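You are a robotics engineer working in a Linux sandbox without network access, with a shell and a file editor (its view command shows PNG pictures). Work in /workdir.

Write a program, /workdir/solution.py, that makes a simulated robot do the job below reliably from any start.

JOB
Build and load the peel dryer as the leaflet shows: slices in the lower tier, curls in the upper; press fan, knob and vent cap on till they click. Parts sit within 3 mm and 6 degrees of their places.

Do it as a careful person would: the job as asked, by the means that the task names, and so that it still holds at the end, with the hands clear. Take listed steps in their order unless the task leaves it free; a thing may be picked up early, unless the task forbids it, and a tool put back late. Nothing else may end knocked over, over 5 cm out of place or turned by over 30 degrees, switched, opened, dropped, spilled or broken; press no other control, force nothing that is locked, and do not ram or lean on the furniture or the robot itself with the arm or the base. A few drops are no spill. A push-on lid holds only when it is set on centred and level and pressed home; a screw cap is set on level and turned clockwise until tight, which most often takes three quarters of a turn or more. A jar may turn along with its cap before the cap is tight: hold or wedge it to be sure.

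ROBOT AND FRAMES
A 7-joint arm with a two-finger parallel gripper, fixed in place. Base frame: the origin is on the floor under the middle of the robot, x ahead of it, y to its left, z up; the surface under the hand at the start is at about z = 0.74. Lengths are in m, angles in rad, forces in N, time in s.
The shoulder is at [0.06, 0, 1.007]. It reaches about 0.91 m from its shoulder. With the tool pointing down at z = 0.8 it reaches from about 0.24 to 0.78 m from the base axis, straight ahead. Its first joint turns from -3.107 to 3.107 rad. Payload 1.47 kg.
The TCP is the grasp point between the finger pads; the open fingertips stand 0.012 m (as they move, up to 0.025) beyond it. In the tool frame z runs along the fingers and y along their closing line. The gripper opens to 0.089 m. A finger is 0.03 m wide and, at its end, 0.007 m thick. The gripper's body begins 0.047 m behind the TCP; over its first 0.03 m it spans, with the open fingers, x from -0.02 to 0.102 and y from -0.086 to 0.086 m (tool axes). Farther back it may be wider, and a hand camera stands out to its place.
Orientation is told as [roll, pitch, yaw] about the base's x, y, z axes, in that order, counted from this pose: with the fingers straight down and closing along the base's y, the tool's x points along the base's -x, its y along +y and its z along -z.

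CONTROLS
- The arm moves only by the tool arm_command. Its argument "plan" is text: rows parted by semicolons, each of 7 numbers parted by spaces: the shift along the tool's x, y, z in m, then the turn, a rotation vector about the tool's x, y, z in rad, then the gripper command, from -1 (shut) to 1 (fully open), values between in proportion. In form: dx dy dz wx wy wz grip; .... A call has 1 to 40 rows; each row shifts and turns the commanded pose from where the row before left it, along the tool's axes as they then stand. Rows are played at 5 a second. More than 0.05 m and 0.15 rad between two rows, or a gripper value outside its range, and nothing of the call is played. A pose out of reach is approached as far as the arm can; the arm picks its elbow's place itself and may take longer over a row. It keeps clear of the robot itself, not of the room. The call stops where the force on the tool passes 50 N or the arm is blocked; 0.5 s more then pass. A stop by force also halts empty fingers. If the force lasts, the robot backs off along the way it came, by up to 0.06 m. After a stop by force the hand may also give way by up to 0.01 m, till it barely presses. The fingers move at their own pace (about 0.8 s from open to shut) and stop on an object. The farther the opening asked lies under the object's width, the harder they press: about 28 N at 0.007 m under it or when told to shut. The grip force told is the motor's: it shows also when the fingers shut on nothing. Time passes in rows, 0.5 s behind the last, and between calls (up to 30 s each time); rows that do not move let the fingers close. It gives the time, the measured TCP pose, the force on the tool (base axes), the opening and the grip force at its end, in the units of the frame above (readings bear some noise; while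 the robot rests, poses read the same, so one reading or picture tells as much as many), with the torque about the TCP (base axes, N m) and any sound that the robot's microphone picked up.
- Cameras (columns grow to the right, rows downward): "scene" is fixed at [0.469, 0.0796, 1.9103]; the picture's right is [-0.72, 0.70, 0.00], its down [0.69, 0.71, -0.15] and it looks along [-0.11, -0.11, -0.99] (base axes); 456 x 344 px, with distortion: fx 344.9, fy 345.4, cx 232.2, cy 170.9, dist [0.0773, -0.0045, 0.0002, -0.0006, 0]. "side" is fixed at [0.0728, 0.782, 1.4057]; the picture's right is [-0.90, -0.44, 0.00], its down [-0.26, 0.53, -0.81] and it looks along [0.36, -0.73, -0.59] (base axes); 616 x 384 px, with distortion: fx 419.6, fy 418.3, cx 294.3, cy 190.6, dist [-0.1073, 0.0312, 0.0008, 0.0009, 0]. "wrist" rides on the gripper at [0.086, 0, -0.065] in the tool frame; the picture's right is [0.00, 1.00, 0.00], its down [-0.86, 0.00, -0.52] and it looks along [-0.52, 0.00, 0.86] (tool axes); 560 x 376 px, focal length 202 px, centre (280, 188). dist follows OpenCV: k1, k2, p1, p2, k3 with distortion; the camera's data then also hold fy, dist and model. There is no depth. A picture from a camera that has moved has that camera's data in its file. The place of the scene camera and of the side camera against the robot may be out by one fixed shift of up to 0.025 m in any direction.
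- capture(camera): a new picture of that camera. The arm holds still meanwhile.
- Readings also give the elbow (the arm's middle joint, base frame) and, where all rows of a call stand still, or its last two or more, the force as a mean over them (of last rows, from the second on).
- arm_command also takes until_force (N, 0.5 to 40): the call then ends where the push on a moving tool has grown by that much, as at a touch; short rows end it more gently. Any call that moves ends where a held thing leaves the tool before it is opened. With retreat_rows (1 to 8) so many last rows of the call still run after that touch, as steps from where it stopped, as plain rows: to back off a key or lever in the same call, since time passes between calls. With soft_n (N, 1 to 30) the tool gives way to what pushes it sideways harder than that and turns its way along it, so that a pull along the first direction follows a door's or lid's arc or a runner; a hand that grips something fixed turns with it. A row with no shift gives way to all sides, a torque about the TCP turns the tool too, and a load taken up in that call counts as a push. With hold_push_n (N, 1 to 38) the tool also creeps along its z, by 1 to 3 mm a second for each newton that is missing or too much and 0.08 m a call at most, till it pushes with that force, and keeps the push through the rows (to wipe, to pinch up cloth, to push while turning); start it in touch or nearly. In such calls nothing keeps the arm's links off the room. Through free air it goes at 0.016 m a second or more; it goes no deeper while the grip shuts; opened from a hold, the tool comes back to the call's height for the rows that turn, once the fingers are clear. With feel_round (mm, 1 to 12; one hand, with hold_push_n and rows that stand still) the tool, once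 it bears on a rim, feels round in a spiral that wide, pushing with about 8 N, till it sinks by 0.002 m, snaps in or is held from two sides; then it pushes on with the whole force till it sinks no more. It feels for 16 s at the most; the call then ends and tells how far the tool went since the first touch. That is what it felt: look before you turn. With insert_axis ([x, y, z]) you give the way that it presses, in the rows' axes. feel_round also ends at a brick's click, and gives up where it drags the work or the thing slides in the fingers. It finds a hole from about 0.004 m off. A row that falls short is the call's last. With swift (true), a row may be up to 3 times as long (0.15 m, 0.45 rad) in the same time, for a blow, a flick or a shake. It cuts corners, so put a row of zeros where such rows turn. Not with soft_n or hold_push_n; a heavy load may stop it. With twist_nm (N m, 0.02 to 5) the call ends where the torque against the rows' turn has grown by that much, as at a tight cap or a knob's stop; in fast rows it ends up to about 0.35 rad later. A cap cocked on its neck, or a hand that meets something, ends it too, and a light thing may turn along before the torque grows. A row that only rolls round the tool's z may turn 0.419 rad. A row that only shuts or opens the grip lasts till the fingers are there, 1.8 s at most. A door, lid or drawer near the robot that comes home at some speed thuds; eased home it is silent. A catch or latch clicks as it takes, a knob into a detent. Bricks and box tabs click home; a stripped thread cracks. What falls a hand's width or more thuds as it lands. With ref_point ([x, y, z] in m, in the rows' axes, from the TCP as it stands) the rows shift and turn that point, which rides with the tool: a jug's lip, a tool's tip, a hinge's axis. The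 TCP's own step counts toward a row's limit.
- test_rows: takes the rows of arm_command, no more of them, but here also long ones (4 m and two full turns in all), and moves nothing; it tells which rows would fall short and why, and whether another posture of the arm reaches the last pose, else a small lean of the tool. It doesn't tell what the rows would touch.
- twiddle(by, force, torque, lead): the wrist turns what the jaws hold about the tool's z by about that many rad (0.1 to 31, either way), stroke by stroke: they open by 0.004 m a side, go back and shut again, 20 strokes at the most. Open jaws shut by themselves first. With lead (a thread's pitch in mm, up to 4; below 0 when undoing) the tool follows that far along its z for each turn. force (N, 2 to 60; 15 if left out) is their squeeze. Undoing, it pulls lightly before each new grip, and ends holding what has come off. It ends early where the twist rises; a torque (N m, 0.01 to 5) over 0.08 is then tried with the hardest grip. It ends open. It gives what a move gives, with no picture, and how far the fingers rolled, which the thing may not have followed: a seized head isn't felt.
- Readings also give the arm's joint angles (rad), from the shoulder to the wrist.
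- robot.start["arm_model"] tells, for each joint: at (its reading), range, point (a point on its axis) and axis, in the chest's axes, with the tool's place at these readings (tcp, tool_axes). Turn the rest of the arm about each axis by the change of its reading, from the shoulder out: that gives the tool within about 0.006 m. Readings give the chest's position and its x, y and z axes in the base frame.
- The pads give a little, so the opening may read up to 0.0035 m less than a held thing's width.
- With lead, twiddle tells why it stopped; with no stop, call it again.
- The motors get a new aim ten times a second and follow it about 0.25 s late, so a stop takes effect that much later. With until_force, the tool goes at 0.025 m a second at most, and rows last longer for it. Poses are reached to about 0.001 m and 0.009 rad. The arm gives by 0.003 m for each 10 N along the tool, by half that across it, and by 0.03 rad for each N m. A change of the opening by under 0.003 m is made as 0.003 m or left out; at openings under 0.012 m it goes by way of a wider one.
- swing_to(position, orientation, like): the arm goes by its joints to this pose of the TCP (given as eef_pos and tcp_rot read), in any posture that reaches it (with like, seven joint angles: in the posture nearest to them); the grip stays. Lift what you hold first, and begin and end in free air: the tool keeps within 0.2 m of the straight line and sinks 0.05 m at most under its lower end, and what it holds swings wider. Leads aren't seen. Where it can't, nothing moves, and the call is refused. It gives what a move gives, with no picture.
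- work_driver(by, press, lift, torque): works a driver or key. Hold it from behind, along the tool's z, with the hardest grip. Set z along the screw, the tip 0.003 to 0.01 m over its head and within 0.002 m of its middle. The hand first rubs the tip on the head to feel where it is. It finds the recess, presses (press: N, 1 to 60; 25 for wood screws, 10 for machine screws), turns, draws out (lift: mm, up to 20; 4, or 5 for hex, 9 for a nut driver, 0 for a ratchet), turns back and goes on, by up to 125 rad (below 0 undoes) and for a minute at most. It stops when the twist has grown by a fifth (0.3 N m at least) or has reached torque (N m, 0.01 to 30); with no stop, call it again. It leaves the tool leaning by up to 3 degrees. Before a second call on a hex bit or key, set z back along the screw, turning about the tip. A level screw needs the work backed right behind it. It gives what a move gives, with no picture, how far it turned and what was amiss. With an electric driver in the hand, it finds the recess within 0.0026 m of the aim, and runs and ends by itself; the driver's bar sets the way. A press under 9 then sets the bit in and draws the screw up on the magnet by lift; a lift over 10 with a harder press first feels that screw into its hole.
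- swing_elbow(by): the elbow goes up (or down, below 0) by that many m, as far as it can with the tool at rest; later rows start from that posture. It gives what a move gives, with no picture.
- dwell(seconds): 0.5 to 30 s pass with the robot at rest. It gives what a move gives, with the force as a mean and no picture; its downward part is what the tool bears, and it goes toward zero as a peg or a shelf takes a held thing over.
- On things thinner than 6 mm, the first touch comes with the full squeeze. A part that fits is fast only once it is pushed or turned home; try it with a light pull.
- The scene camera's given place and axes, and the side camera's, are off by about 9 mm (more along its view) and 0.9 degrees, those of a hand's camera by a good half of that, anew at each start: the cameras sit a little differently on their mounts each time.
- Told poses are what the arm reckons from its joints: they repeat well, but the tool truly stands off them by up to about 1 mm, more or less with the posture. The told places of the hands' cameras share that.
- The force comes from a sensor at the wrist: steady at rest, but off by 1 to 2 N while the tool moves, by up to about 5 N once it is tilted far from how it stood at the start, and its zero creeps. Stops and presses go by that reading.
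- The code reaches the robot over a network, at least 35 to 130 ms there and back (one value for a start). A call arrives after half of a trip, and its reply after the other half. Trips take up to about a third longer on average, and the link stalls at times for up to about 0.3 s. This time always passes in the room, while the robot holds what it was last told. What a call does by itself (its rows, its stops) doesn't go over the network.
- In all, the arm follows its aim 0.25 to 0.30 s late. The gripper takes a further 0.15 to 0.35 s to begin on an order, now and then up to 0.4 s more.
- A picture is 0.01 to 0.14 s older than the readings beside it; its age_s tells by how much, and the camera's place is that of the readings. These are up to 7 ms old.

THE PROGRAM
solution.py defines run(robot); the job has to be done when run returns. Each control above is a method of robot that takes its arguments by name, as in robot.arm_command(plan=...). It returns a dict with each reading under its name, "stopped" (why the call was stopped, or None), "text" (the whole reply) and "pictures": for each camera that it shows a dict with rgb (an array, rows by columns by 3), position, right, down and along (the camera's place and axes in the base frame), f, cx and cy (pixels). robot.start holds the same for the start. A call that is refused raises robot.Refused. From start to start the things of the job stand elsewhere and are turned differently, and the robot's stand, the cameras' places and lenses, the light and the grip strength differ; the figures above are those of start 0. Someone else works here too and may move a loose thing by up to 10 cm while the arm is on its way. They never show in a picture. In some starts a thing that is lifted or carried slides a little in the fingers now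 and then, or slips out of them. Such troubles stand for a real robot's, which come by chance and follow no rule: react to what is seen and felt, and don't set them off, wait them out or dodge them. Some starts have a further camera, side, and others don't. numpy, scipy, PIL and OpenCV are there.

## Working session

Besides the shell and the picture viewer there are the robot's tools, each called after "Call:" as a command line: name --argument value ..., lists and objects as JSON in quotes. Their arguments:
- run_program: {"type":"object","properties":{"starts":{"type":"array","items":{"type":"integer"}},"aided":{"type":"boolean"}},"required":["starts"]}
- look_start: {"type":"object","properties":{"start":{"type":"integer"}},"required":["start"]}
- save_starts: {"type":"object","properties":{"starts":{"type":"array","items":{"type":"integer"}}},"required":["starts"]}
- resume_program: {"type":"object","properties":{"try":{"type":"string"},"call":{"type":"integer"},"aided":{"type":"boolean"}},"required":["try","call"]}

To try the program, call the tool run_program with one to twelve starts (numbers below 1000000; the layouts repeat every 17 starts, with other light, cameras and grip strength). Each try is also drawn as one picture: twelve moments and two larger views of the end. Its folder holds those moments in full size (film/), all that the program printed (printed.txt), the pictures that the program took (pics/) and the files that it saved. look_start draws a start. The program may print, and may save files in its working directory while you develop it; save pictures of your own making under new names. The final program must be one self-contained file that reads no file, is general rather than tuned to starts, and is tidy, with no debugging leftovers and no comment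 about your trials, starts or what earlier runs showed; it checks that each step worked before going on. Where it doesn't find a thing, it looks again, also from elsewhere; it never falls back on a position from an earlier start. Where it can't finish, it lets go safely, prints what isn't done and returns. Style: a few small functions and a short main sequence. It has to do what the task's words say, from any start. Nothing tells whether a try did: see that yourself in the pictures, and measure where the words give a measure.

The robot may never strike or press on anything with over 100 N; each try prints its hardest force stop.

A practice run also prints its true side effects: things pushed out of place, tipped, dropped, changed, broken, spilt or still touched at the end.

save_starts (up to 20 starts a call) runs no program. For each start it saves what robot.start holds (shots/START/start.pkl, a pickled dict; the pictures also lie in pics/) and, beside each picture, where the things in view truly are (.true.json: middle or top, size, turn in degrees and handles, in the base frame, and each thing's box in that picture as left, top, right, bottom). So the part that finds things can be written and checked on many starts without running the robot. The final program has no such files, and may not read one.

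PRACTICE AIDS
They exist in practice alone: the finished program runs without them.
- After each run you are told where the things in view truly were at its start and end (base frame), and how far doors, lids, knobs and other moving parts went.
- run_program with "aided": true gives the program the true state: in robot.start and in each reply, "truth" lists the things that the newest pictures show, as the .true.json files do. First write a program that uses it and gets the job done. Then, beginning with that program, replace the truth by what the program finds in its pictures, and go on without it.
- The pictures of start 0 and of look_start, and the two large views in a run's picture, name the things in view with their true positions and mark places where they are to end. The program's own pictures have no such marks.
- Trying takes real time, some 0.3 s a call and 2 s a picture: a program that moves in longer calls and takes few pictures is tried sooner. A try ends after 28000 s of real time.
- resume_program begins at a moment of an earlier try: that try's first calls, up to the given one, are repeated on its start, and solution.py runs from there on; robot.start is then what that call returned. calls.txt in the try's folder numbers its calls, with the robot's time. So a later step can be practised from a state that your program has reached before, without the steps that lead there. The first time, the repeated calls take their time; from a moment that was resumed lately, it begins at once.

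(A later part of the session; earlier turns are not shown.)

```bash
cd /workdir && cat src/f_bench.py
```

```text
# ---------------------------------------------------------------- the bench

class Bench:
    """What is known of the bench: the dryer so far, the loose things, and what the hand holds.

    base is the dryer's pose as its topmost frame tells it, footing that of the housing itself.
    """
    def __init__(self, robot):
        self.arm, self.camera = Arm(robot), Camera()
        self.base, self.built, self.loose, self.leaflet, self.holder, self.spots = None, [], [], [], [], []
        self.footing, self.held, self.grip, self.tried, self.rounds = None, None, None, [], 0

    def dryer(self, but=None):
        return moved([solid for thing in self.built if thing is not but for solid in thing.solids()], self.base) if self.built else []

    def obstacles(self, but=None):
        loose = [solid for thing in self.loose if thing is not but for solid in thing.solids()]
        return self.dryer() + self.leaflet + self.holder + loose

    def look(self):
        self.arm.rest()
        picture = self.arm.robot.capture(camera="wrist")["pictures"]["wrist"]
        near = hand_solids(self.arm.opening) + (self.held.solids() if self.held else [])
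        return View(self.camera, picture, self.arm.hand, moved(near, self.arm.hand) + self.leaflet)

    def bulk(self):
        """Points on the hand and on what it holds."""
        held = [apply(self.held.pose, self.held.kind.bounds * [k, k, 1]) for k in (1, 0.65, 0.3)] if self.held else []
        return np.vstack([hand_points(self.arm.opening), *held])

    def travel(self, target):
        """Swings to the target by the lowest route that keeps clear of everything known."""
        arm, points, solids = self.arm, self.bulk(), self.obstacles() + [box(-2000, 2000, -2000, 2000, 0, TABLE + 8)]

        def raised(T, height):
            return arm.within_reach(pose(-back * np.cos(bearing(T)), -back * np.sin(bearing(T)), max(height - T[2, 3], 0)) @ T
                                    for back in (0, 40, -40, 80, -80, 120, -120, 180, 240))

        def room(route):
            return min(clearance(apply(T, points), solids) for A, B in zip([arm.hand] + route, route) for T in arm.arc(A, B, 20)[1:])

        if not arm.reaches(target):
            raise Trouble("out of reach")
        if arm.strayed() and not self.held:
            arm.move(pose(z=max(TABLE + 330 - arm.hand[2, 3], 0)) @ arm.aim)
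        wanted, best = min(20, 0.7 * min(clearance(apply(T, points), solids) for T in (arm.hand, target))), None
        for height in (0, TABLE + 150, TABLE + 220, TABLE + 290, TABLE + 360):
            route = [via for T in (arm.hand, target) if T[2, 3] < height for via in raised(T, height)] + [target]
            best = max(best or (-np.inf,), (room(route), route), key=lambda option: option[0])
            if best[0] >= wanted:
                break
        if best[0] < min(wanted, 3):
            raise Trouble("no clear way")
        for T in best[1]:
            arm.swing(T)

    def carry(self, target):
        """Takes the held part to the target steadily, by the way on which it hangs lowest, so that it cannot fall far."""
        arm, points, solids = self.arm, self.bulk(), self.obstacles()
        arc = arm.arc(arm.hand, target, 15) if arm.reaches(target) else []
        aside = np.cross([0, 0, 1], (target - arm.hand)[:3, 3]) / (apart(target, arm.hand) + 100)

        def lowest(T):
            at = apply(T, points)
            rises = TABLE + np.arange(21, 300, 5) - at[:, 2].min()
            return T[2, 3] + next((rise for rise in rises if clearance(at + [0, 0, rise], solids) > 9), np.inf)

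        def way(bow):
            path = [pose(*aside * bow * sin(pi * k / (len(arc) - 1))) @ T for k, T in enumerate(arc)]
            heights = [lowest(T) for T in path[:-1]] + [max(lowest(target), target[2, 3])]
            for T, height in zip(path, minimum_filter1d(maximum_filter1d(heights, 9), 7)):
                T[2, 3] = height
            return np.mean(heights) + 0.02 * abs(bow), path

        ways = [way(bow) for bow in (0, 60, -60, 120, -120, 190, -190) if arc]
        path = cheapest(ways, lambda path, _: 0 if arm.reaches(*path[1:]) else np.inf)[1]
        route = path + [target] if path else [pose(z=40) @ arm.aim]
        arm.follow([T for A, B in zip([arm.aim] + route, route) for T in between(A, B, 20)])
        self.travel(target)

    def look_from(self, poses):
        views = []
        for T in poses:
            try:
                self.travel(T)
                views.append(self.look())
            except Trouble:
                continue
        return views

    def overviews(self, azimuth):
        """Pictures of the whole bench, from other spots in each round."""
        shift, self.rounds = (0, 9, -9)[self.rounds % 3], self.rounds + 1
        spots = [(-32, 440, 0), (-26, 620, 35), (0, 540, 35), (26, 620, 35), (32, 440, 0)]
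        height = TABLE + 320 + abs(3 * shift)
        return self.look_from(pose(yaw=azimuth + radians(turn + shift)) @ pose(reach, 0, height, pitch=radians(lean), yaw=pi)
                              for turn, reach, lean in spots)

    def refresh(self, views, span, kinds=LOOSE, least=SURE):
        """Brings the list of loose things up to date with what these pictures show, searching them for these kinds."""
        views, found = [view.behind(self.dryer()) for view in views], []
        for thing in self.loose:
            showing = [view for view in views if view.shows(thing.kind, thing.pose) > 0.8]
            if showing:
                anew, score = settle(thing.kind, thing.pose, showing, trust=TRUST), likeness(thing.kind, thing.pose, showing, TRUST)
                thing = anew if anew.score > score + 0.04 else Thing(thing.kind, thing.pose, score)
            found.append(thing)
        for view, kind in product(views, [kind for kind in kinds if sum(thing.kind is kind for thing in self.built) < kind.count]):
            for T in view.search(kind, pose(*apply(view.hand, [-50, 0, 0])[:2], TABLE + 8), span):
                known = any(thing.kind is kind and thing.score > 0.7 and apart(thing.pose, T) < 12 for thing in found)
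                if not known and apart(T, self.base) > 70 and view.shows(kind, T) > 0.5 and likeness(kind, T, [view]) > 0.15:
                    thing = settle(kind, T, [view] + [other for other in views if other is not view], (0, -8, 7))
                    found += [thing] * bool(thing.score > least)
        self.loose = distinct(found, FAINT)

    def survey(self, kinds):
        self.refresh(self.overviews(np.arctan2(self.base[1, 3], self.base[0, 3])), 400, kinds, FAINT)

    def hunt(self, kinds, spot):
        """Looks from three sides under a spot for a part that may have come to rest at any height and tilt."""
        x, y, z = spot[:3, 3]
        sides = [[pose(x, y, z, pitch=lean, yaw=bearing(spot) + pi) @ pose(yaw=turn) @ pose(0, 0, 130) for lean in (0, 0.3, 0.6, 0.9)]
                 for turn in (-2.1, 0, 2.1)]
        views = [view.behind(self.dryer()) for view in self.look_from(T for side in sides for T in self.arm.within_reach(side))]
        known = [thing.pose for thing in self.loose if thing.kind in kinds]
        known += [self.base @ thing.pose for thing in self.built if thing.kind in kinds]
        level = [pose(x, y, height) for height in np.arange(TABLE, z + 5, 8)]

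        def new(kind, T):
            showing = sum(view.shows(kind, T) > 0.6 for view in views)
            return showing > 1 and all(distance(T, other) > 15 for other in known)

        found = []
        for planes in (level, [T for plane in level[::2] for T in leaning(plane, (0.35, 0.7), 8)]):
            for kind in kinds:
                starts = [T for plane, view in product(planes, views) for T in view.search(kind, plane, 110) if new(kind, T)]
                starts.sort(key=lambda T: -likeness(kind, T, views))
                found += [thing for thing in (settle(kind, T, views) for T in starts[:6]) if new(kind, thing.pose)]
            if any(thing.score > 0.8 for thing in found):
                break
        for thing in distinct(found)[:1]:
            if thing.kind.period:
                thing.pose = nearest_turn(thing.pose, spot @ inv(thing.kind.upright), thing.kind.period)
            self.loose.append(thing)

    def begin(self):
        """Finds the base, calibrates the camera on it, and finds the leaflet and the parts."""
        start = np.arctan2(self.arm.hand[1, 3], self.arm.hand[0, 3])
        for turn in (0, 0.7, -0.7, 1.4, -1.4):
            first = self.look_from([pose(yaw=start + turn) @ pose(430, 0, TABLE + 390, pitch=radians(15), yaw=pi)])
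            found = [settle(BASE, T, first) for view in first for T in view.search(BASE, pose(*view.hand[:2, 3], TABLE), 520)]
            base = max(found, key=lambda thing: thing.score, default=None)
            if base and base.score > 0.65:
                break
        else:
            raise Trouble("the base was not found")
        x, y, _, _, _, yaw = numbers(base.pose)
        far = self.overviews(np.arctan2(y, x))
        near = self.look_from(pose(x, y, TABLE + height, yaw=bearing(base.pose) + radians(turn)) @ pose(25)
                              for turn, height in ((45, 260), (135, 190), (225, 260), (315, 190)))
        self.base = calibrate(self.camera, near + first + far[::2], pose(x, y, TABLE, yaw=yaw))
        self.built = [Thing(BASE, np.eye(4))]
        self.find_leaflet(far)
        self.refresh([view.behind(self.leaflet) for view in first + far], 400)
        self.holder = [solid for thing in self.loose if thing.kind is FILTER for solid in moved(HOLDER, thing.pose)]
        spots = [pose(*(a.pose + b.pose)[:2, 3] / 2, TABLE) for a, b in combinations_with_replacement(self.loose, 2)]
        self.spots = [spot for spot in spots if all(apart(spot, thing.pose) > 50 for thing in self.loose if thing.kind is SLICE)]

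    def find_leaflet(self, views):
        """Finds the leaflet's stand, which the arm has to keep clear of; it looks again until the stand shows plainly."""
        near = pose(*self.base[:2, 3], TABLE, yaw=bearing(self.base))
        for least in (0.8, 0.65, SURE):
            views = views or self.overviews(np.arctan2(near[1, 3], near[0, 3]))
            starts = [T @ pose(0, shift) for view in views for T in view.search(LEAFLET, near, 450)[:2] for shift in (0, -16, 16)]
            fits = [fit(LEAFLET, T, views, [20, 20, 2, 0.005, 0.02, 0.1]) for T in starts]
            found, views = distinct([Thing(LEAFLET, T, likeness(LEAFLET, T, views)) for T in fits], least), []
            if found:
                self.leaflet = found[0].solids()
                return
        raise Trouble("the leaflet was not found")

    def track(self, views):
        """Measures anew where the dryer stands, by its topmost frame."""
        top = [thing for thing in self.built if thing.kind in (BASE, TIER, LID)][-1]
        kind, was = top.kind, pose(*self.base[:2, 3], TABLE, yaw=numbers(self.base)[5]) @ top.pose
        views, slack = [view.behind(self.dryer(but=top)) for view in views], [5, 5, 0.7, 0.002, 0.002, 0.05]
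        if sum(len(view.trace(kind, was)[0]) for view in views) < 15:
            return
        T = fit(kind, was, views, slack)
        if likeness(kind, T, views, TRUST) < 0.6:
            starts = [nearest_turn(start, was, kind.period) for view in views for start in view.search(kind, was, 120)]
            T = max([T] + [fit(kind, start, views, slack) for start in starts], key=lambda T: likeness(kind, T, views, TRUST))
        if likeness(kind, T, views, TRUST) < 0.4:
            raise Trouble("the dryer is not clearly seen")
        self.base = T @ inv(top.pose)
        if kind is BASE or apart(self.base, self.footing) > 4:
            self.footing = self.base

    def watch_held(self, view):
        """Measures how the held part sits in the fingers; a slide or turn is believed only where it shows plainly."""
        kind, was, views = self.held.kind, self.held.pose, [view.in_hand(hand_solids(self.arm.opening))]
        if not (self.arm.holds() or self.arm.keeps()):
            raise Trouble(f"the {kind.name} is no longer in the fingers")
        if kind is FILTER:
            return
        turn, tilt = 0.1 * bool(kind.period), 0.01 if kind.radius > 50 else 0.002
        T = fit(kind, was, views, [2, 2, 0.1, tilt, tilt, turn])
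        yaws = np.linspace(-0.3, 0.3, 25) if kind.period and support(kind, T, views) < 0.4 else [0]
        slid = max((fit(kind, pose(z=-drop) @ was @ pose(yaw=yaw), views, [1.5, 1.5, 4, 0.06, 0.06, turn])
                    for drop, yaw in product((0, 3, 6, 9), yaws)), key=lambda T: support(kind, T, views))
        if apart(T, was) > 2 or support(kind, slid, views) > support(kind, T, views) + (0.03 if kind.radius > 50 else 0.15):
            T = slid
        elif kind.radius < 50:
            T = pose(0.7 * (was - T)[0, 3]) @ T
        self.held = Thing(kind, T, support(kind, T, views))
```

```bash
cd /workdir && cat src/a_geo.py src/b_kinds.py
```

```text
"""Builds and loads the peel dryer, guided by the hand camera and by touch.

Lengths are in mm. A pose is a 4x4 matrix. The hand's frame has z up along the fingers, y along their closing
line and the camera on its -x side; a part's frame lies at the middle of its underside.
"""
from contextlib import suppress
from copy import copy
from dataclasses import dataclass, field
from functools import cache
from itertools import combinations_with_replacement, islice, product
from math import cos, sin

import cv2
import numpy as np
from numpy import pi, radians
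from numpy.linalg import inv, norm
from scipy.ndimage import maximum_filter1d, minimum_filter1d
from scipy.optimize import least_squares
from scipy.spatial.transform import Rotation

TABLE = 740.0
SHOULDER = np.array([60.0, 0.0])


class Trouble(Exception):
    """A step did not work."""


# ---------------------------------------------------------------- geometry

def pose(x=0.0, y=0.0, z=0.0, roll=0.0, pitch=0.0, yaw=0.0):
    a, b, c, d, e, f = cos(roll), sin(roll), cos(pitch), sin(pitch), cos(yaw), sin(yaw)
    return np.array([[e * c, e * d * b - f * a, e * d * a + f * b, x], [f * c, f * d * b + e * a, f * d * a - e * b, y],
                     [-d, c * b, c * a, z], [0, 0, 0, 1]])


def numbers(T):
    """The six arguments of pose() that give T."""
    return np.r_[T[:3, 3], Rotation.from_matrix(T[:3, :3]).as_euler("xyz")]


def apply(T, points):
    return np.asarray(points, float) @ T[:3, :3].T + T[:3, 3]


def bearing(T):
    return np.arctan2(T[1, 3] - SHOULDER[1], T[0, 3] - SHOULDER[0])


def angle(A, B):
    return np.arccos(np.clip(((A[:3, :3] * B[:3, :3]).sum() - 1) / 2, -1, 1))


def apart(A, B):
    return norm(A[:2, 3] - B[:2, 3])


def distance(A, B):
    return norm(A[:3, 3] - B[:3, 3])


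def twist(A, B):
    """The shift and the rotation vector that lead from A to B, in A's axes."""
    change = inv(A) @ B
    return np.r_[change[:3, 3], Rotation.from_matrix(change[:3, :3]).as_rotvec()]


def between(A, B, pace):
    """Poses on the straight way from A to B, at most pace mm apart, without A."""
    change, poses = twist(A, B), []
    count = int(max(distance(A, B) / pace, angle(A, B) / min(0.05, pace / 80))) + 1
    for k in range(1, count + 1):
        T = pose(*change[:3] * k / count)
        T[:3, :3] = Rotation.from_rotvec(change[3:] * k / count).as_matrix()
        poses.append(A @ T)
    return poses


def leaning(T, tilts, count):
    """T tilted about its point 10 mm up, by each of the tilts in count directions."""
    return [T @ pose(z=10, roll=tilt * np.cos(a), pitch=tilt * np.sin(a)) @ pose(z=-10)
            for tilt in tilts for a in np.arange(count) * 2 * pi / count]


def levelled(T):
    return pose(*apply(T, [0, 0, 10]), yaw=numbers(T)[5]) @ pose(z=-10)


def cheapest(options, extra):
    """Of (cost, choice) pairs, the one that is cheapest with the extra cost added."""
    best = (np.inf, None)
    for cost, choice in sorted(options, key=lambda option: option[0]):
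        if cost >= best[0]:
            break
        best = min(best, (cost + extra(choice, best[0] - cost), choice), key=lambda option: option[0])
    return best


def line(a, b, count=16):
    """Points along an edge, each followed by the edge's direction."""
    a, b = np.array(a, float), np.array(b, float)
    return np.c_[np.linspace(a, b, count + 2)[1:-1], np.tile((b - a) / norm(b - a), (count, 1))]


def frame(x, y, z):
    corners = [(x, y, z), (-x, y, z), (-x, -y, z), (x, -y, z)]
    return np.vstack([line(a, b, int(np.clip(norm(np.subtract(a, b)) / 4, 7, 24)))
                      for a, b in zip(corners, corners[1:] + corners[:1])])


def circle(radius, z, count=40):
    a = np.arange(count) * 2 * pi / count
    return np.c_[radius * np.cos(a), radius * np.sin(a), z + 0 * a, -np.sin(a), np.cos(a), 0 * a]


def box(x0, x1, y0, y1, z0, z1):
    """A convex solid: eighteen rows of planes that are negative inside."""
    return np.tile(np.c_[np.vstack([np.eye(3), -np.eye(3)]), [-x1, -y1, -z1, x0, y0, z0]], (3, 1))


def drum(radius, z0, z1):
    return np.vstack([np.c_[circle(1, 0, 16)[:, :3], np.full(16, -radius)], [0, 0, 1, -z1], [0, 0, -1, z0]])


def walls(outer, inner, z0, z1):
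    return [box(inner, outer, -outer, outer, z0, z1) @ pose(yaw=k * pi / 2) for k in range(4)]


def moved(solids, T):
    return list(np.reshape(solids, (-1, 18, 4)) @ inv(T))


def nearby(solids, points, margin):
    """The solids that come within the margin of the box round the points."""
    solids, low, high = np.reshape(solids, (-1, 18, 4)), points.min(axis=0), points.max(axis=0)
    gaps = solids @ np.r_[(low + high) / 2, 1] - np.abs(solids[..., :3]) @ (high - low) / 2
    return solids[gaps.max(axis=1) < margin]


def clearance(points, solids, most=30):
    solids = nearby(solids, points, most).astype(np.float32)
    return (solids[..., :3] @ points.T.astype(np.float32) + solids[..., 3:]).max(axis=1).min(initial=most)


def hidden(points, eye, solids):
    """Which points the solids hide from the eye."""
    solids = nearby(solids, np.vstack([points, eye]), 0)
    here, there = solids[..., :3] @ points.T + solids[..., 3:] + 0.4, solids @ np.r_[eye, 1][:, None] + 0.4
    crossing = here / (here - there - 1e-9)
    return (np.where(there < here, crossing, 0).max(axis=1) < np.where(there >= here, crossing, 1).min(axis=1)).any(axis=0)


def fingertip(opening):
    """How far the fingertips stand beyond the grasp point."""
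    return np.sqrt(55 ** 2 - (opening / 2 - 9) ** 2) - 30


def hand_solids(opening):
    """What hides things from the camera: the fingers and the gripper's body."""
    low, half = -fingertip(opening), opening / 2
    finger = [box(-17, 17, half, half + 9, low - 2, 20), box(-17, 17, half, half + 16, low + 5, 45),
              box(-22, 22, half, half + 45, low + 42, 90)]
    return finger + moved(finger, pose(yaw=pi)) + [box(-48, 22, -86, 86, 47, 60)]


def shell(x0, x1, y0, y1, z0, z1, pitch):
    """Points on the faces of a box."""
    axes = [np.linspace(a, b, int((b - a) / pitch) + 2) for a, b in ((x0, x1), (y0, y1), (z0, z1))]
    points = np.array(list(product(*axes)))
    return points[((points == [x0, y0, z0]) | (points == [x1, y1, z1])).any(axis=1)]


@cache
def hand_points(opening):
    """Points on the fingers, the gripper's body and the wrist."""
    low, half = -fingertip(opening), opening / 2
    finger = np.vstack([shell(-15, 15, half, half + 7, low, low + 7, 3.5), shell(-15, 15, half, half + 13.3, low + 7, low + 38, 6),
                        shell(-19, 19, half + 8, half + 42, low + 38, 50, 12)])
    return np.vstack([finger, finger * [1, -1, 1], shell(-102, 20, -86, 86, 47, 77, 22), shell(-55, 55, -55, 55, 77, 280, 50)])


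# ---------------------------------------------------------------- the parts

def green(r, g, b):
    return g > 1.15 * np.maximum(r, b)


def blue(r, g, b):
    return (b > 1.4 * r) & (b > 1.15 * g)


def orange(r, g, b):
    return (b < 0.4 * r) & (g < 0.64 * r)


def amber(r, g, b):
    return (b < 0.6 * r) & (g > 0.62 * r) & (g < 0.88 * r) & (r > 0.6)


def yellow(r, g, b):
    return (b < 0.42 * r) & (g > 0.76 * r)


def grey(r, g, b):
    return np.minimum(np.minimum(r, g), b) > 0.7 * np.maximum(np.maximum(r, g), b)


def white(r, g, b):
    return grey(r, g, b) & (g > 0.6)


def dark(r, g, b):
    return grey(r, g, b) & (g < 0.6)


@dataclass(eq=False)
class Kind:
    """A part's looks and shape.

    rings: show only in its silhouette. fine: edges that show only from near by. outline: the level edge that is searched for.
    patch: points of its colour, of which this share must show it. period: the turn after which it looks the same, 0 if it is round.
    tilt: the least tilt that a fit can tell. upright: the part's own frame, if this is how it looks when it has fallen over.
    favour: what its edges count for against those of a plainer look.
    """
    name: str
    edges: list
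    solids: list
    colour: object
    patch: np.ndarray
    rings: list = ()
    fine: list = ()
    outline: np.ndarray = None
    period: float = 0.0
    count: int = 1
    share: float = 0.8
    tilt: float = 0.14
    upright: np.ndarray = field(default_factory=pose)
    favour: float = 1.0

    def __post_init__(self):
        self.outline = [*self.edges, *self.rings][0] if self.outline is None else self.outline
        self.edges, self.rings, self.fine = (np.vstack([np.zeros((0, 6)), *part]) for part in (self.edges, self.rings, self.fine))
        points = np.vstack([self.edges, self.rings])[:, :3]
        self.radius, self.bounds = norm(points[:, :2], axis=1).max(), np.vstack([points[::3], points[::3] * [1, 1, 0]])
        self.turns = [pose(yaw=yaw) for yaw in np.arange(0, 2 * pi - 0.01, self.period or pi / 12)]

    def fallen(self, upright, edges, patch, **more):
        """How the part looks in another attitude; the edges are given in its own frame."""
        rings, *edges = (np.c_[apply(upright, part[:, :3]), part[:, 3:] @ upright[:3, :3].T] for part in (self.rings, *edges))
        return Kind(f"fallen {self.name}", edges, moved(self.solids, upright), self.colour, patch, [rings],
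                    share=self.share, upright=upright, **more)

    def inverted(self, height, edges, patch):
        return self.fallen(pose(z=height, roll=pi), edges, patch, favour=1.12)

    def lying(self, radius, middle, half, edges, period):
        return self.fallen(pose(-middle, 0, radius, pitch=pi / 2), edges, frame(half / 2, radius / 2, 1.8 * radius),
                           outline=frame(half, radius, radius), period=period)


BASE = Kind("base", [np.vstack([frame(70, 70, 72), frame(64, 64, 72)]), frame(58, 58, 20.6)],
            walls(70, 64, 0, 72) + walls(64, 58, 0, 48) + [box(-70, 70, -118, -70, 0, 26), box(70, 86, -29, 29, 0, 36)],
            grey, frame(67, 67, 72), period=pi / 2)
LEAFLET = Kind("leaflet", [line((0, -210, 5), (0, 210, 5), 80), *(line((0, y, 5), (153, y, 260), 40) for y in (-210, 210))],
               [np.vstack([box(0, 200, -210, 210, 0, 260)[1:], [-0.857, 0, 0.515, -2.6]])],
               white, line((12, -200, 5), (12, 200, 5), 40), period=pi)
FILTER = Kind("filter", [frame(4, 25, 54), *(line((x, y, 14), (x, y, 54), 6) for x in (4, -4) for y in (25, -25)),
                         *(line((-3.5, y, 0), (3.5, y, 0), 7) for y in (25, -25))],
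              [box(-4, 4, -25, 25, 0, 54)], yellow, frame(1.5, 21, 54), period=pi)
KNOB = Kind("knob", [circle(12.5, 17)], [drum(13, 0, 17)], orange, np.vstack([circle(3, 17), circle(8, 17)]),
            rings=[circle(12.5, 17), circle(13.6, 0.5)])
FAN = Kind("fan", [circle(29.2, 1.5), circle(8.9, 20.7, 20)], [drum(9, 0, 20.7), drum(28, 0, 1.5)], blue, circle(20, 2))
GUARD = Kind("guard", [frame(63, 63, 3), circle(9, 15.5, 20)], [box(-63, 63, -63, 63, 0, 3), drum(9, 3, 15.5)],
             dark, frame(60, 60, 3),
             fine=[circle(3.15, 2.7, 4) + [x, y, 0, 0, 0, 0] for x, y in product((-49.5, -31.5, -13.5, 13.5, 31.5, 49.5), repeat=2)],
             period=pi / 2, tilt=0.03)
TIER = Kind("tier", [np.vstack([frame(70, 70, 40), frame(64, 64, 40)]), circle(8, 30, 20), frame(70, 70, 6)],
            walls(70, 64, 6, 40) + [box(-64, 64, -64, 64, 0, 7), box(-60, 60, -1.5, 1.5, 7, 15), box(-1.5, 1.5, -60, 60, 7, 15),
                                    drum(8, 7, 30)],
            green, frame(67, 67, 40), period=pi / 2, count=2, tilt=0.03)
SLICE = Kind("slice", [circle(22.4, 8.2)], [drum(24.5, 0, 8)], amber, np.vstack([circle(8, 8), circle(16, 8)]),
             rings=[circle(24.3, 8), circle(24.3, 0)], count=4)
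CURL = Kind("curl", [circle(14.6, 20.3)], [drum(20, 0, 20.3)], orange, circle(18.5, 16),
            rings=[circle(np.sqrt(20.1 ** 2 - (z - 10.3) ** 2), z) for z in np.linspace(0, 20.6, 5)], count=4, share=0.4, tilt=0.23)
LID = Kind("lid", [frame(70, 70, 9.5), circle(16, 22), circle(12.4, 22)], [box(-70, 70, -70, 70, 0, 9.5), drum(16, 9, 22)], white,
           circle(14.2, 22), period=pi / 2, tilt=0.03)
CAP = Kind("cap", [], [drum(19, 9, 20), drum(11.5, 0, 9)], green, circle(14.5, 20), rings=[circle(19, 17.8), circle(19, 9)])
LOOSE = [FILTER, KNOB, FAN, GUARD, TIER, SLICE, CURL, LID, CAP]
SEATED = {SLICE: Kind("slice in the tier's shade", [circle(24, 8.2)], SLICE.solids, amber, SLICE.patch), CURL: CURL}
HOLDER = [box(-10, 10, -34, 34, 0, 14)]


@dataclass
class Grip:
    """How a part is gripped.

    width: across the grip. tips: height of the fingertips on the part. offsets, spins: the shifts and turns of the
    fingers that may be used. corners: further shifts for a part that is steeply tilted.
    pinch: how far under its width the fingers shut, which is little for food.
    """
    width: float
    tips: float
    offsets: tuple = (0,)
    spins: tuple = tuple(np.arange(24) * pi / 12)
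    corners: tuple = ()
    pinch: float = 8.0

    def __post_init__(self):
        self.soft = self.pinch < 4


GRIPS = {FILTER: Grip(8, 45, spins=(pi / 2, -pi / 2), corners=(21, -21)),
         KNOB: Grip(27, 5), FAN: Grip(18, 12), GUARD: Grip(18, 5), TIER: Grip(16, 17.5), LID: Grip(32, 12), CAP: Grip(38, 11),
         SLICE: Grip(49, 1.5, (11, -11), pinch=2), CURL: Grip(39.5, 6.5, (7, -7), pinch=2)}
FALLEN = {
    FILTER: {Kind("fallen filter", [frame(27, 25, 8), frame(27, 25, 0)], [box(-27, 27, -25, 25, 0, 8)],
                  yellow, line((20, -18, 8), (20, 18, 8)), period=2 * pi, tilt=0.06,
                  upright=pose(-27, 0, 4, pitch=pi / 2)): Grip(50, 2, (0, 17, -17), (0, pi))},
    KNOB: {KNOB.inverted(17, [circle(13.3, 0), circle(3.2, 0)], circle(8, 17)): Grip(27, 4),
           KNOB.lying(13.3, 8.5, 8.5, [circle(12.5, 17), circle(13.3, 0)], pi): Grip(27, 4, (0, 6, -6), (0, pi))},
    FAN: {FAN.inverted(20.7, [circle(29.2, 0), circle(3.2, 0, 20)], circle(15, 20.7)): Grip(58, 10)},
    CURL: {CURL.lying(20, 10.3, 10.3, [circle(16, 20.3), circle(16, 0.3)], pi): Grip(39.5, 6, (0, 4, -4), (0, pi), pinch=2)},
    CAP: {CAP.inverted(20, [circle(19, 9), circle(11.5, 0)], circle(15.5, 11)): Grip(38, 2),
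          CAP.lying(19, 13.5, 4.5, [circle(19, 9), circle(11.5, 0)], 2 * pi): Grip(38, 7, (0, 6, -6), (0, pi))}}
GRIPS.update(pair for forms in FALLEN.values() for pair in forms.items())


@dataclass
class Step:
    """Where a part goes.

    seats: places in the base's frame. entry: how far above its seat the part first meets the dryer.
    fall: how far above its seat it is let go. way: the stages by which it is rocked into its opening.
    top: where it is pressed home. clicks: whether it clicks then.
    """
    kind: Kind
    seats: list
    entry: float
    fall: float = 0.0
    way: list = ()
    top: tuple = ()
    clicks: bool = False

    def __post_init__(self):
        self.soft, self.forms = GRIPS[self.kind].soft, (self.kind, *FALLEN.get(self.kind, ()))


def quarters(z):
    return [pose(x, y, z) for x in (31, -31) for y in (31, -31)]


def rocked(x, y, stages):
    """Poses that lead a part's corner (x, y) in first, from its shift (dx, dy, dz) and the part's tilt in degrees."""
    return [pose(x + dx, y + dy, dz, -radians(roll), radians(pitch)) @ pose(-x, -y) for dx, dy, dz, roll, pitch in stages]


INTO_POCKET = rocked(4, 25, [(-2, -3, 4, 5, 9), (-2, -3, -1.8, 5, 9), (0.8, -3, -2, 5, 9), (0.8, -3, -3, 5, 0),
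                             (0.3, 0, -3, 5, 0), (0.3, 0, -3, 0, 0), (0.2, 0, -4.2, 0, 0)])
INTO_FRAME = rocked(63, 63, [(-3, -3, 5, 4, 4), (-3, -3, -3, 4, 4), (1.3, 1.3, -3, 4, 4),
                             (1.2, 1.2, -3.6, 0, 0), (-0.4, -0.4, -4.2, 0, 0)])

STEPS = [Step(FILTER, [pose(78.7, 0, 6)], 32, fall=22, way=INTO_POCKET, top=(9.6, 0, 54)),
         Step(KNOB, [pose(38, -97, 27)], 9, top=(0, 0, 17), clicks=True),
         Step(FAN, [pose(z=24.5)], 9.5, top=(0, 0, 21), clicks=True),
         Step(GUARD, [pose(z=48)], 24, way=INTO_FRAME),
         Step(TIER, [pose(z=66)], 6, way=INTO_FRAME),
         Step(SLICE, quarters(73), 9, fall=8),
         Step(TIER, [pose(z=100)], 6, way=INTO_FRAME),
         Step(CURL, quarters(107), 8, fall=3),
         Step(LID, [pose(z=134)], 6, way=INTO_FRAME),
         Step(CAP, [pose(z=148)], 8, top=(0, 0, 20), clicks=True)]
```

```bash
cd /workdir && cat src/c_vision.py src/d_world.py src/e_arm.py
```

```text
# ---------------------------------------------------------------- seeing

FAINT = 0.3
SURE = 0.45
TRUST = 0.75


class Camera:
    """Where the camera sits on the hand, and what white looks like to it."""
    def __init__(self):
        self.mount = pose(-86.35, 0, 64.45, pitch=radians(-31.15)) @ pose(roll=pi, yaw=pi / 2)
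        self.white = np.full(3, 0.7, np.float32)


@dataclass(eq=False)
class Thing:
    kind: Kind
    pose: np.ndarray
    score: float = 1.0

    def solids(self):
        return moved(self.kind.solids, self.pose)


def sample(image, uv):
    uv = uv.astype(np.float32)
    return cv2.remap(image, uv[..., 0], uv[..., 1], cv2.INTER_CUBIC, borderMode=cv2.BORDER_REPLICATE)


def grain(image, faint=0.12):
    """Per pixel, the cosine and sine of twice the edge's direction, fading where the edge is faint."""
    soft = cv2.GaussianBlur(np.log(np.maximum(image, 0) + 0.1), (0, 0), 0.6)
    gx, gy = cv2.Sobel(soft, -1, 1, 0, scale=0.25), cv2.Sobel(soft, -1, 0, 1, scale=0.25)
    xx, xy, yy = (gx * gx).sum(-1), (gx * gy).sum(-1), (gy * gy).sum(-1)
    return np.dstack([yy - xx, -2 * xy]) / (xx + yy + faint ** 2)[..., None]


def doubled(direction):
    angle = 2 * np.arctan2(direction[:, 1], direction[:, 0])
    return np.c_[np.cos(angle), np.sin(angle)]


class View:
    """One picture, with the hand's pose and the solids that may hide things in it."""
    def __init__(self, camera, picture, hand, solids):
        self.camera, self.hand, self.solids = camera, hand, solids
        self.image = picture["rgb"].astype(np.float32) / 255
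        self.focal, self.centre = picture["f"], np.array([picture["cx"], picture["cy"]])
        self.light, self.grain = self.image ** 2.2, grain(self.image)

    def behind(self, solids):
        view = copy(self)
        view.solids = self.solids + solids
        return view

    def in_hand(self, solids):
        view = copy(self)
        view.hand, view.solids = np.eye(4), solids
        return view

    def project(self, points):
        seen = apply(inv(self.hand @ self.camera.mount), points)
        return seen[..., :2] / np.maximum(seen[..., 2:], 1) * self.focal + self.centre

    def inside(self, uv):
        return ((uv > 4) & (uv < np.array(self.image.shape[1::-1]) - 5)).all(axis=-1)

    def colours(self, points):
        return sample(self.image, self.project(points)) / self.camera.white

    def sees(self, points, solids=()):
        eye = (self.hand @ self.camera.mount)[:3, 3]
        return self.inside(self.project(points)) & ~hidden(points, eye, [*self.solids, *solids])

    def shows(self, kind, T):
        """What share of the part's outline is in sight."""
        return self.sees(apply(T, kind.outline[:, :3])).mean()

    def tints(self, colour, points):
        """For each of the points that is in sight, whether it has the colour."""
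        return colour(*self.colours(points[None])[0].T)[self.sees(points)]

    def trace(self, kind, T):
        """The edge points of a part at T that are in sight, their pixels and their directions."""
        edges = np.vstack([kind.edges, kind.fine]) if distance(T, self.hand) < 270 else kind.edges
        edges = edges[self.sees(apply(T, edges[:, :3]), moved(kind.solids, T))]
        if len(kind.rings):
            pixels = self.project(apply(T, kind.rings[:, :3])).astype(np.float32)
            hull = kind.rings[cv2.convexHull(pixels, returnPoints=False)[:, 0], :3]
            way = np.r_[0, np.cumsum(norm(np.diff(hull, axis=0, append=hull[:1]), axis=1))]
            stops = np.arange(40) * way[-1] / 40
            here, ahead, behind = (np.array([np.interp(stops + shift, way[:-1], c, period=way[-1]) for c in hull.T]).T
                                   for shift in (0, 1.5, -1.5))
            edges = np.vstack([edges, np.c_[here, ahead - behind][self.sees(apply(T, here))]])
        uv = self.project(apply(T, edges[:, :3]))
        along = self.project(apply(T, edges[:, :3] + 0.1 * edges[:, 3:])) - uv
        return edges[:, :3], uv, along / (norm(along, axis=1, keepdims=True) + 1e-9)

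    def marks(self, kind, T, window):
        """Edge points of the part, the picture's strongest edge near each, and that edge's normal."""
        points, uv, along = self.trace(kind, T)
        across, steps = along[:, ::-1] * [1, -1], np.arange(-window - 1, window + 1.1, 0.25)
        if not len(uv):
            return points, uv, across
        probe = uv[:, None] + steps[:, None] * across[:, None]
        profile = sum(sample(self.light, probe + k * along[:, None]) for k in (-1, 0, 1)) / 3
        contrast = norm(profile[:, 6:] - profile[:, :-6], axis=-1)
        middle = contrast[:, 1:-1]
        peaks = np.where((middle >= contrast[:, 2:]) & (middle > contrast[:, :-2]), middle, 0)
        best = (peaks * np.exp(-(steps[4:-4] / window) ** 2)).argmax(axis=1)
        rows = np.arange(len(uv))
        a, b, c = (contrast[rows, best + k] for k in range(3))
        shift = steps[best + 4] + 0.125 * (a - c) / np.minimum(a - 2 * b + c, -1e-6)
        ok = peaks[rows, best] > 0.1 * profile.mean(axis=(1, 2))
        return points[ok], (uv + shift[:, None] * across)[ok], across[ok]

    def search(self, kind, T, span):
        """Likely poses of a part within span of T, in T's plane, the best first."""
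        cell = 1.0 if span + kind.radius < 100 else max(2.0, kind.radius / 55)
        size = int(kind.radius / cell) + 2
        axis = np.arange(-int(span / cell) - size, int(span / cell) + size + 1) * cell
        grid = apply(T, np.dstack([*np.meshgrid(axis, axis), np.full((len(axis),) * 2, kind.outline[0, 2])]))
        flat, valid = self.colours(grid), self.inside(self.project(grid))
        layers = [*np.moveaxis(grain(flat) * valid[..., None], -1, 0), kind.colour(*np.moveaxis(flat, -1, 0)) & valid]

        def response(layer, points, weights):
            kernel = np.zeros((2 * size + 1,) * 2, np.float32)
            np.add.at(kernel, tuple(np.rint(points[:, 1::-1] / cell).astype(int).T + size), weights / len(points))
            return cv2.filter2D(layer.astype(np.float32), -1, kernel, borderType=cv2.BORDER_CONSTANT)

        yaws, scores = np.arange(-kind.period / 2, kind.period / 2 + 1e-6, 2.5 * cell / kind.radius), []
        for yaw in yaws:
            turn = pose(yaw=yaw)
            points, weights = apply(turn, kind.outline[:, :3]), doubled(apply(turn, kind.outline[:, 3:]))
            shape = response(layers[0], points, weights[:, 0]) + response(layers[1], points, weights[:, 1])
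            scores.append(shape * np.minimum(0.15 + 2 * response(layers[2], apply(turn, kind.patch[:, :3]), 1), 1))
        best, found = np.max(scores, axis=0), []
        best[np.hypot(*np.meshgrid(axis, axis)) > span] = 0
        while len(found) < kind.count + 2 and best.max() > 0.15:
            row, column = np.unravel_index(best.argmax(), best.shape)
            found.append(T @ pose(axis[column], axis[row], yaw=yaws[np.argmax([s[row, column] for s in scores])]))
            cv2.circle(best, (int(column), int(row)), size, 0, -1)
        return found


def fit(kind, T, views, slack):
    """Settles a part's pose on its edges; slack tells how far each of the six numbers may be out."""
    x, slack = np.zeros(6), np.asarray(slack, float) + 1e-9
    for window in (4, 3, 2.5, 2, 1.5, 1.5):
        marks = [view.marks(kind, T @ pose(*x), window) for view in views]

        def misses(x):
            at = T @ pose(*x)
            return np.concatenate([((view.project(apply(at, points)) - uv) * across).sum(axis=1)
                                   for view, (points, uv, across) in zip(views, marks)])

        miss, step = misses(x), np.zeros(6)
        J = np.array([misses(x + d) - miss for d in np.eye(6) * 1e-4]).T / 1e-4
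        for _ in range(4):
            weighted = J.T / (1 + ((miss + J @ step) * 4 / window) ** 2)
            step = -np.linalg.solve(weighted @ J + np.diag(slack ** -2), weighted @ miss + x * slack ** -2)
        x = x + step
    return T @ pose(*x)


def support(kind, T, views):
    """How well the pictures bear out a part at T, from 0 to 1."""
    votes = []
    for view in views:
        _, uv, along = view.trace(kind, T)
        if len(uv):
            votes.extend((sample(view.grain, uv[None])[0] * doubled(along)).sum(axis=1))
    return np.sum(votes) / (len(votes) + 0.1 * len(kind.outline))


def likeness(kind, T, views, trust=0.0):
    """The support of the part's edges, scaled down as far as trust where its colour is missing."""
    tints = np.concatenate([view.tints(kind.colour, apply(T, kind.patch[:, :3])) for view in views])
    return kind.favour * support(kind, T, views) * min(1.0, trust + tints.sum() / (kind.share * max(len(tints), 1)))


def settle(kind, T, views, heights=(0,), trust=0.0, tilts=(0.4,)):
    """The best fit near T: level, tried from several heights along the line of sight, or else plainly tilted."""
    def fitted(start, tilt):
        return fit(kind, start, views, [6, 6, 6 if len(views) > 1 else 1, tilt, tilt, 0.1 * bool(kind.period)])

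    ray = (views[0].hand @ views[0].camera.mount - T)[:3, 3]
    fits = [fitted(pose(*ray * height / ray[2]) @ levelled(T), 0.002) for height in heights]
    starts = [T] + leaning(levelled(T), () if kind.period else tilts, 6)
    fits += [F for F in (fitted(start, kind.tilt * len(tilts)) for start in starts) if 0.6 < F[2, 2] < np.cos(kind.tilt)]
    things = [Thing(kind, F, likeness(kind, F, views, trust)) for F in fits]
    return max(things, key=lambda thing: thing.score - 0.03 * (thing.pose[2, 2] < np.cos(kind.tilt)))


def distinct(things, least=SURE):
    """The things that are seen well enough; of those that claim the same place, the best seen."""
    kept = []
    for thing in sorted(things, key=lambda thing: -thing.score):
        if thing.score > least and all(apart(thing.pose, other.pose) > min(thing.kind.radius, other.kind.radius) for other in kept):
            kept.append(thing)
    return kept


def nearest_turn(T, like, period):
    """The pose that looks the same as T and is turned most nearly as like is."""
    turn = numbers(inv(T) @ like)[5]
    return T @ pose(yaw=np.round(turn / period) * period if period else turn)


def calibrate(camera, views, base):
    """Finds the camera's true place on the hand from views of the base, and returns the base's pose."""
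    marks, mount = [], camera.mount
    for view in views:
        fits = [fit(BASE, T, [view], [9, 9, 9, 0.03, 0.03, 0.1])
                for height in (-14, -7, 0, 7, 14) for T in view.search(BASE, base @ pose(z=height), 30)[:1]]
        best = max(fits, key=lambda T: support(BASE, T, [view]), default=base)
        if support(BASE, best, [view]) > 0.7:
            marks.append((view, *view.marks(BASE, nearest_turn(best, base, BASE.period), 1.5)))
    if len(marks) < 4:
        raise Trouble("the base is not clearly seen")

    def misses(x):
        camera.mount, at = mount @ pose(*x[:6]), base @ pose(*x[6:])
        return np.concatenate([((view.project(apply(at, points)) - uv) * across).sum(axis=1) for view, points, uv, across in marks]
                              + [x / [6, 6, 9, 0.02, 0.02, 0.02, 50, 50, 0.01, 0.001, 0.001, 0.2]])

    x = least_squares(misses, np.zeros(12), x_scale="jac", loss="soft_l1", f_scale=0.4).x
    camera.mount, base = mount @ pose(*x[:6]), base @ pose(*x[6:])
    rim = np.vstack([view.colours(apply(base, BASE.patch[None, :, :3]))[0] for view, *_ in marks])
    camera.white = camera.white * np.median(rim, axis=0)
    panel = line((-60, -95, 26), (60, -95, 26))[:, :3]
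    return max((base @ pose(yaw=k * pi / 2) for k in range(4)),
               key=lambda T: sum(view.tints(white, apply(T, panel)).sum() for view, *_ in marks))


# ---------------------------------------------------------------- moving

FIRM = 1.3


class Arm:
    """The robot's controls in terms of hand poses, with a model of its joints."""
    TOOL = np.array([-1.0, 1.0, -1.0])

    def __init__(self, robot):
        self.robot, self.asked, self.sounds = robot, 89.0, ""
        self.model = {name: np.array(value, float) for name, value in robot.start["arm_model"].items()}
        self.read(robot.start)
        self.aim = self.hand

    def read(self, reply):
        self.hand = pose(*np.multiply(reply["eef_pos"], 1000), *reply["tcp_rot"])
        self.opening, self.squeeze = reply["opening"] * 1000, reply["grasp_force"]
        self.joints, self.force, self.stopped = np.array(reply["joint angles"]), np.array(reply["force"]), reply.get("stopped") or ""
        self.sounds += str(reply.get("heard") or "")

    def forward(self, joints):
        """The hand's pose at these joint angles, and its Jacobian."""
        R, shift, axes, points = np.eye(3), np.array(self.robot.start["chest position"]), [], []
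        for axis, point, turn in zip(self.model["axis"], self.model["point"], joints - self.model["at"]):
            axes.append(R @ axis)
            points.append(R @ point + shift)
            R = R @ cv2.Rodrigues(axis * turn)[0]
            shift = points[-1] - R @ point
        T, tcp = np.eye(4), R @ self.model["tcp"] + shift
        T[:3, :3], T[:3, 3] = R @ self.model["tool_axes"].T * self.TOOL, tcp * 1000
        return T, np.c_[np.cross(axes, tcp - points), axes].T

    def joints_for(self, T):
        """Joint angles that reach T with the elbow up and the wrist bent, well within their ranges; None if there are none."""
        joints = np.array([bearing(T), 0.3, 0, 2.0, 0, 0.9, (bearing(T) - np.arctan2(-T[0, 1], T[1, 1])) % (2 * pi) - pi])
        for _ in range(15):
            at, J = self.forward(joints)
            miss = np.r_[(T - at)[:3, 3] / 1000, cv2.Rodrigues(T[:3, :3] @ at[:3, :3].T)[0][:, 0]]
            if np.abs(miss).max() < 1e-4:
                low, high = self.model["range"].T + [[0.2], [-0.2]]
                low[[1, 3, 5]] = -0.6, 0.68, 0.25 if joints[1] < 0.6 else 0.1
                return joints if ((joints > low) & (joints < high)).all() else None
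            J[:, 2] = 0
            step = np.linalg.solve(J.T @ J + 1e-4 * np.eye(7), J.T @ miss)
            joints = joints + step * min(1, 0.5 / np.abs(step).max())
        return None

    def reaches(self, *poses):
        return all(self.joints_for(T) is not None for T in poses)

    def within_reach(self, poses):
        """A list with the first of the poses that can be reached, if there is one."""
        return list(islice(filter(self.reaches, poses), 1))

    def strayed(self):
        """Whether the arm has worked itself into a posture far from the one that joints_for() gives."""
        usual = self.joints_for(self.hand)
        return usual is None or np.abs(usual - self.joints).max() > 1

    def holds(self, least=0.5):
        return self.squeeze > least and self.opening > 3

    def rest(self):
        """Lets the arm and the fingers come to a stand, and reads them."""
        for _ in range(4):
            before = self.opening
            self.read(self.robot.dwell(seconds=0.5))
            if abs(self.opening - before) < 1:
                break

    def keeps(self):
        """Whether the fingers have the part firmly, after closing by their smallest step if they barely press."""
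        self.rest()
        if not self.holds(FIRM):
            self.grip(self.asked - 3.1)
            self.rest()
        return self.holds(FIRM)

    def slid(self):
        """Whether the last call ended because the held part stirred in the fingers, though they still have it."""
        stirred = "left the tool" in self.stopped
        if stirred and not self.keeps():
            raise Trouble("the part slipped out of the fingers")
        return stirred

    def arc(self, start, end, pace):
        """The poses that the hand passes on its way by the joints, about pace mm apart."""
        a, b = self.joints if start is self.hand else self.joints_for(start), self.joints_for(end)
        count = int(max(distance(start, end), 220 * np.abs(b - a).max()) / pace) + 3
        return [self.forward(joints)[0] for joints in np.linspace(a, b, count)]

    def swing(self, T):
        try:
            self.read(self.robot.swing_to(position=(T[:3, 3] / 1000).tolist(), orientation=numbers(T)[3:].tolist(),
                                          like=self.joints_for(T).tolist()))
            self.aim = self.hand if self.stopped else T
        except self.robot.Refused:
            self.follow(self.arc(self.hand, T, 20)[1:])
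        if self.slid():
            self.move(T)
        if self.stopped:
            raise Trouble(f"the arm was stopped: {self.stopped}")

    def play(self, path, **options):
        """Makes one call that goes through the poses, one a row. Returns whether it ran to its end."""
        rows = [(*twist(A, B) * np.r_[self.TOOL / 1000, self.TOOL], self.asked / 44.5 - 1) for A, B in zip([self.aim] + path, path)]
        try:
            self.read(self.robot.arm_command(plan="; ".join(" ".join(f"{x:.6f}" for x in row) for row in rows), **options))
        except self.robot.Refused as refusal:
            raise Trouble(f"a move was refused: {refusal}") from refusal
        self.aim = self.hand if self.stopped else path[-1]
        return not self.stopped

    def follow(self, path, **options):
        """Goes through any number of poses. Returns whether it got to the last unhindered."""
        while path:
            part = path[:40]
            if not self.play(part, **options):
                if not self.slid():
                    return False
                part = part[:1 + np.argmin([distance(T, self.hand) + 100 * angle(T, self.hand) for T in part])]
            path = path[len(part):]
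        return True

    def move(self, T, pace=12, **options):
        """Goes straight to T, pace mm a row. Returns whether it got there unhindered."""
        rest, arrived = self.force, self.follow(between(self.aim, T, pace), **options)
        if norm(self.force - rest) < 2.5 and norm(rest) < 6:
            self.aim = pose(*0.25 * (self.hand - self.aim)[:3, 3]) @ self.aim
        return arrived

    def grip(self, opening):
        self.asked = float(np.clip(opening, 0, 89))
        self.play([self.aim] * 3)

    def feel_round(self):
        """Pushes down lightly and circles until the held part sinks."""
        self.play([self.aim] * 3, hold_push_n=9, feel_round=4, insert_axis=(self.hand[2, :3] * -self.TOOL).tolist())
        self.aim = self.hand
```

```bash
cd /workdir && cat wr.py replay.py; cat runs/047_start189/printed.txt; cat runs/047_start192/printed.txt; ls runs/047_start189; tail -5 runs/047_start189/calls.txt
```

```text
"""usage: wr.py RUN t0 t1 [scale] [cols] -> o.png with the wrist pictures between these times"""
import glob,cv2,numpy as np,json,sys
d='runs/'+sys.argv[1]; t0,t1=map(float,sys.argv[2:4]); s=float(sys.argv[4]) if len(sys.argv)>4 else .5; n=int(sys.argv[5]) if len(sys.argv)>5 else 5
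caps=[l.split() for l in open(d+'/calls.txt') if 'capture' in l]
fs=sorted(glob.glob(d+'/pics/*_wrist.png'))[1:]
ims=[]
for k,(c,f) in enumerate(zip(caps,fs)):
    if t0<float(c[1])<t1:
        im=cv2.resize(cv2.imread(f),None,fx=s,fy=s,interpolation=cv2.INTER_AREA); cv2.putText(im,f'p{k} c{c[0]} {c[1]}',(5,16),0,.5,(0,255,255),2); ims.append(im)
while len(ims)%n: ims.append(ims[0]*0)
cv2.imwrite('o.png',np.vstack([np.hstack(ims[i:i+n]) for i in range(0,len(ims),n)])); print(len(ims))
from dev import *
import json
def views_of(run,n):
    cam=Camera(); V=[]
    for f in sorted(glob.glob(f'/workdir/runs/{run}/pics/*_wrist.png'))[1:n+1]:
        j=json.load(open(f[:-3]+'json')); C=np.eye(4); C[:3,:3]=np.c_[j['right'],j['down'],j['along']]; C[:3,3]=np.multiply(j['position'],1000)
        H=C@inv(cam.mount); V.append(View(cam,dict(j,rgb=cv2.imread(f)[...,::-1]),H,moved(hand_solids(89),H)))
    return cam,V
def leaflet_fits(V):
    base=max((settle(BASE,T,V[:1]) for T in V[0].search(BASE,pose(*V[0].hand[:2,3],TABLE),520)),key=lambda t:t.score)
    near=pose(*base.pose[:2,3],TABLE,yaw=bearing(base.pose)); far=V[1:6]
    fits=[fit(LEAFLET,T,far,[20,20,2,0.005,0.02,0.1]) for v in far for T in v.search(LEAFLET,near,450)[:2]]
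    return sorted(((likeness(LEAFLET,T,far),support(LEAFLET,T,far),T) for T in fits),key=lambda x:-x[0])
if __name__=='__main__':
    for d in sorted(glob.glob('runs/046_*')):
        cam,V=views_of(d[5:],6); F=leaflet_fits(V)
        print(d[-3:],[(round(float(l),2),round(float(s),2),*(numbers(T)*[1,1,1,57.3,57.3,57.3]).round()[[0,1,5]].tolist()) for l,s,T in F[:3]])
Trying again: the cap is not where it seemed.
Trying again: no cap was found that can be gripped.
Trying again: no cap was found that can be gripped.
Trying again: no cap was found that can be gripped.
Trying again: no cap was found that can be gripped.
Trying again: no cap was found that can be gripped.
Trying again: no cap was found that can be gripped.
Trying again: no cap was found that can be gripped.
Trying again: no cap was found that can be gripped.
Trying again: no cap was found that can be gripped.
Trying again: no cap was found that can be gripped.
Stopped: the cap could not be fitted. Not done: cap.
Trying again: the filter did not lift.
Trying again: the part slipped out of the fingers.
Trying again: no filter was found that can be gripped.
Trying again: the filter has to be set down and gripped anew.
Trying again: the filter does not go in.
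Trying again: the part slipped out of the fingers.
Trying again: the part slipped out of the fingers.
Trying again: no filter was found that can be gripped.
Stopped: the filter could not be fitted. Not done: filter, knob, fan, guard, tier, slice, tier, curl, lid, cap.
calls.txt
film
film.png
pics
printed.txt
solution.py
922 1810.4 s dwell
923 1810.5 s capture
924 1812.2 s arm_command
925 1814.0 s arm_command
926 1815.4 s arm_command
```

```bash
cd /workdir && grep -n capture runs/047_start189/calls.txt | awk '{print NR-1, $1, $2}' | sed -n '95,135p' | tr '\n' ';'; echo; cat runs/047_start189/pics/000_scene.json; ls runs/047_start189/film
```

```text
94 531:531 926.4;95 535:535 931.1;96 544:544 953.8;97 547:547 958.4;98 554:554 970.1;99 557:557 973.2;100 563:563 980.4;101 566:566 982.8;102 569:569 986.9;103 573:573 991.7;104 576:576 996.8;105 579:579 1001.2;106 584:584 1007.5;107 590:590 1038.8;108 593:593 1041.2;109 596:596 1046.0;110 599:599 1049.2;111 602:602 1052.5;112 605:605 1055.2;113 608:608 1058.9;114 611:611 1068.8;115 614:614 1073.1;116 617:617 1077.3;117 623:623 1116.1;118 626:626 1118.5;119 629:629 1124.0;120 632:632 1127.8;121 635:635 1131.1;122 638:638 1133.7;123 641:641 1137.4;124 644:644 1147.3;125 647:647 1151.6;126 650:650 1155.9;127 656:656 1194.7;128 659:659 1197.8;129 662:662 1203.0;130 665:665 1206.8;131 668:668 1210.1;132 671:671 1212.6;133 674:674 1215.5;134 677:677 1225.3;
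{"position": [0.4728, -0.0972, 1.8516], "right": [0.968, 0.2508, 0.0], "down": [0.2482, -0.9582, -0.1421], "along": [-0.0356, 0.1376, -0.9899], "f": 269.9, "cx": 232.2, "cy": 170.9, "fy": 270.3, "dist": [0.0773, -0.0045, 0.0002, -0.0006, 0], "model": "radial", "age_s": 0.072}00_0s.png
01_71s.png
02_131s.png
03_186s.png
04_260s.png
05_379s.png
06_588s.png
07_821s.png
08_1031s.png
09_1265s.png
10_1580s.png
11_1815s.png
```

```bash
cd /workdir && python wr.py 047_start189 940 1080 0.55 4
```

```text
24
```

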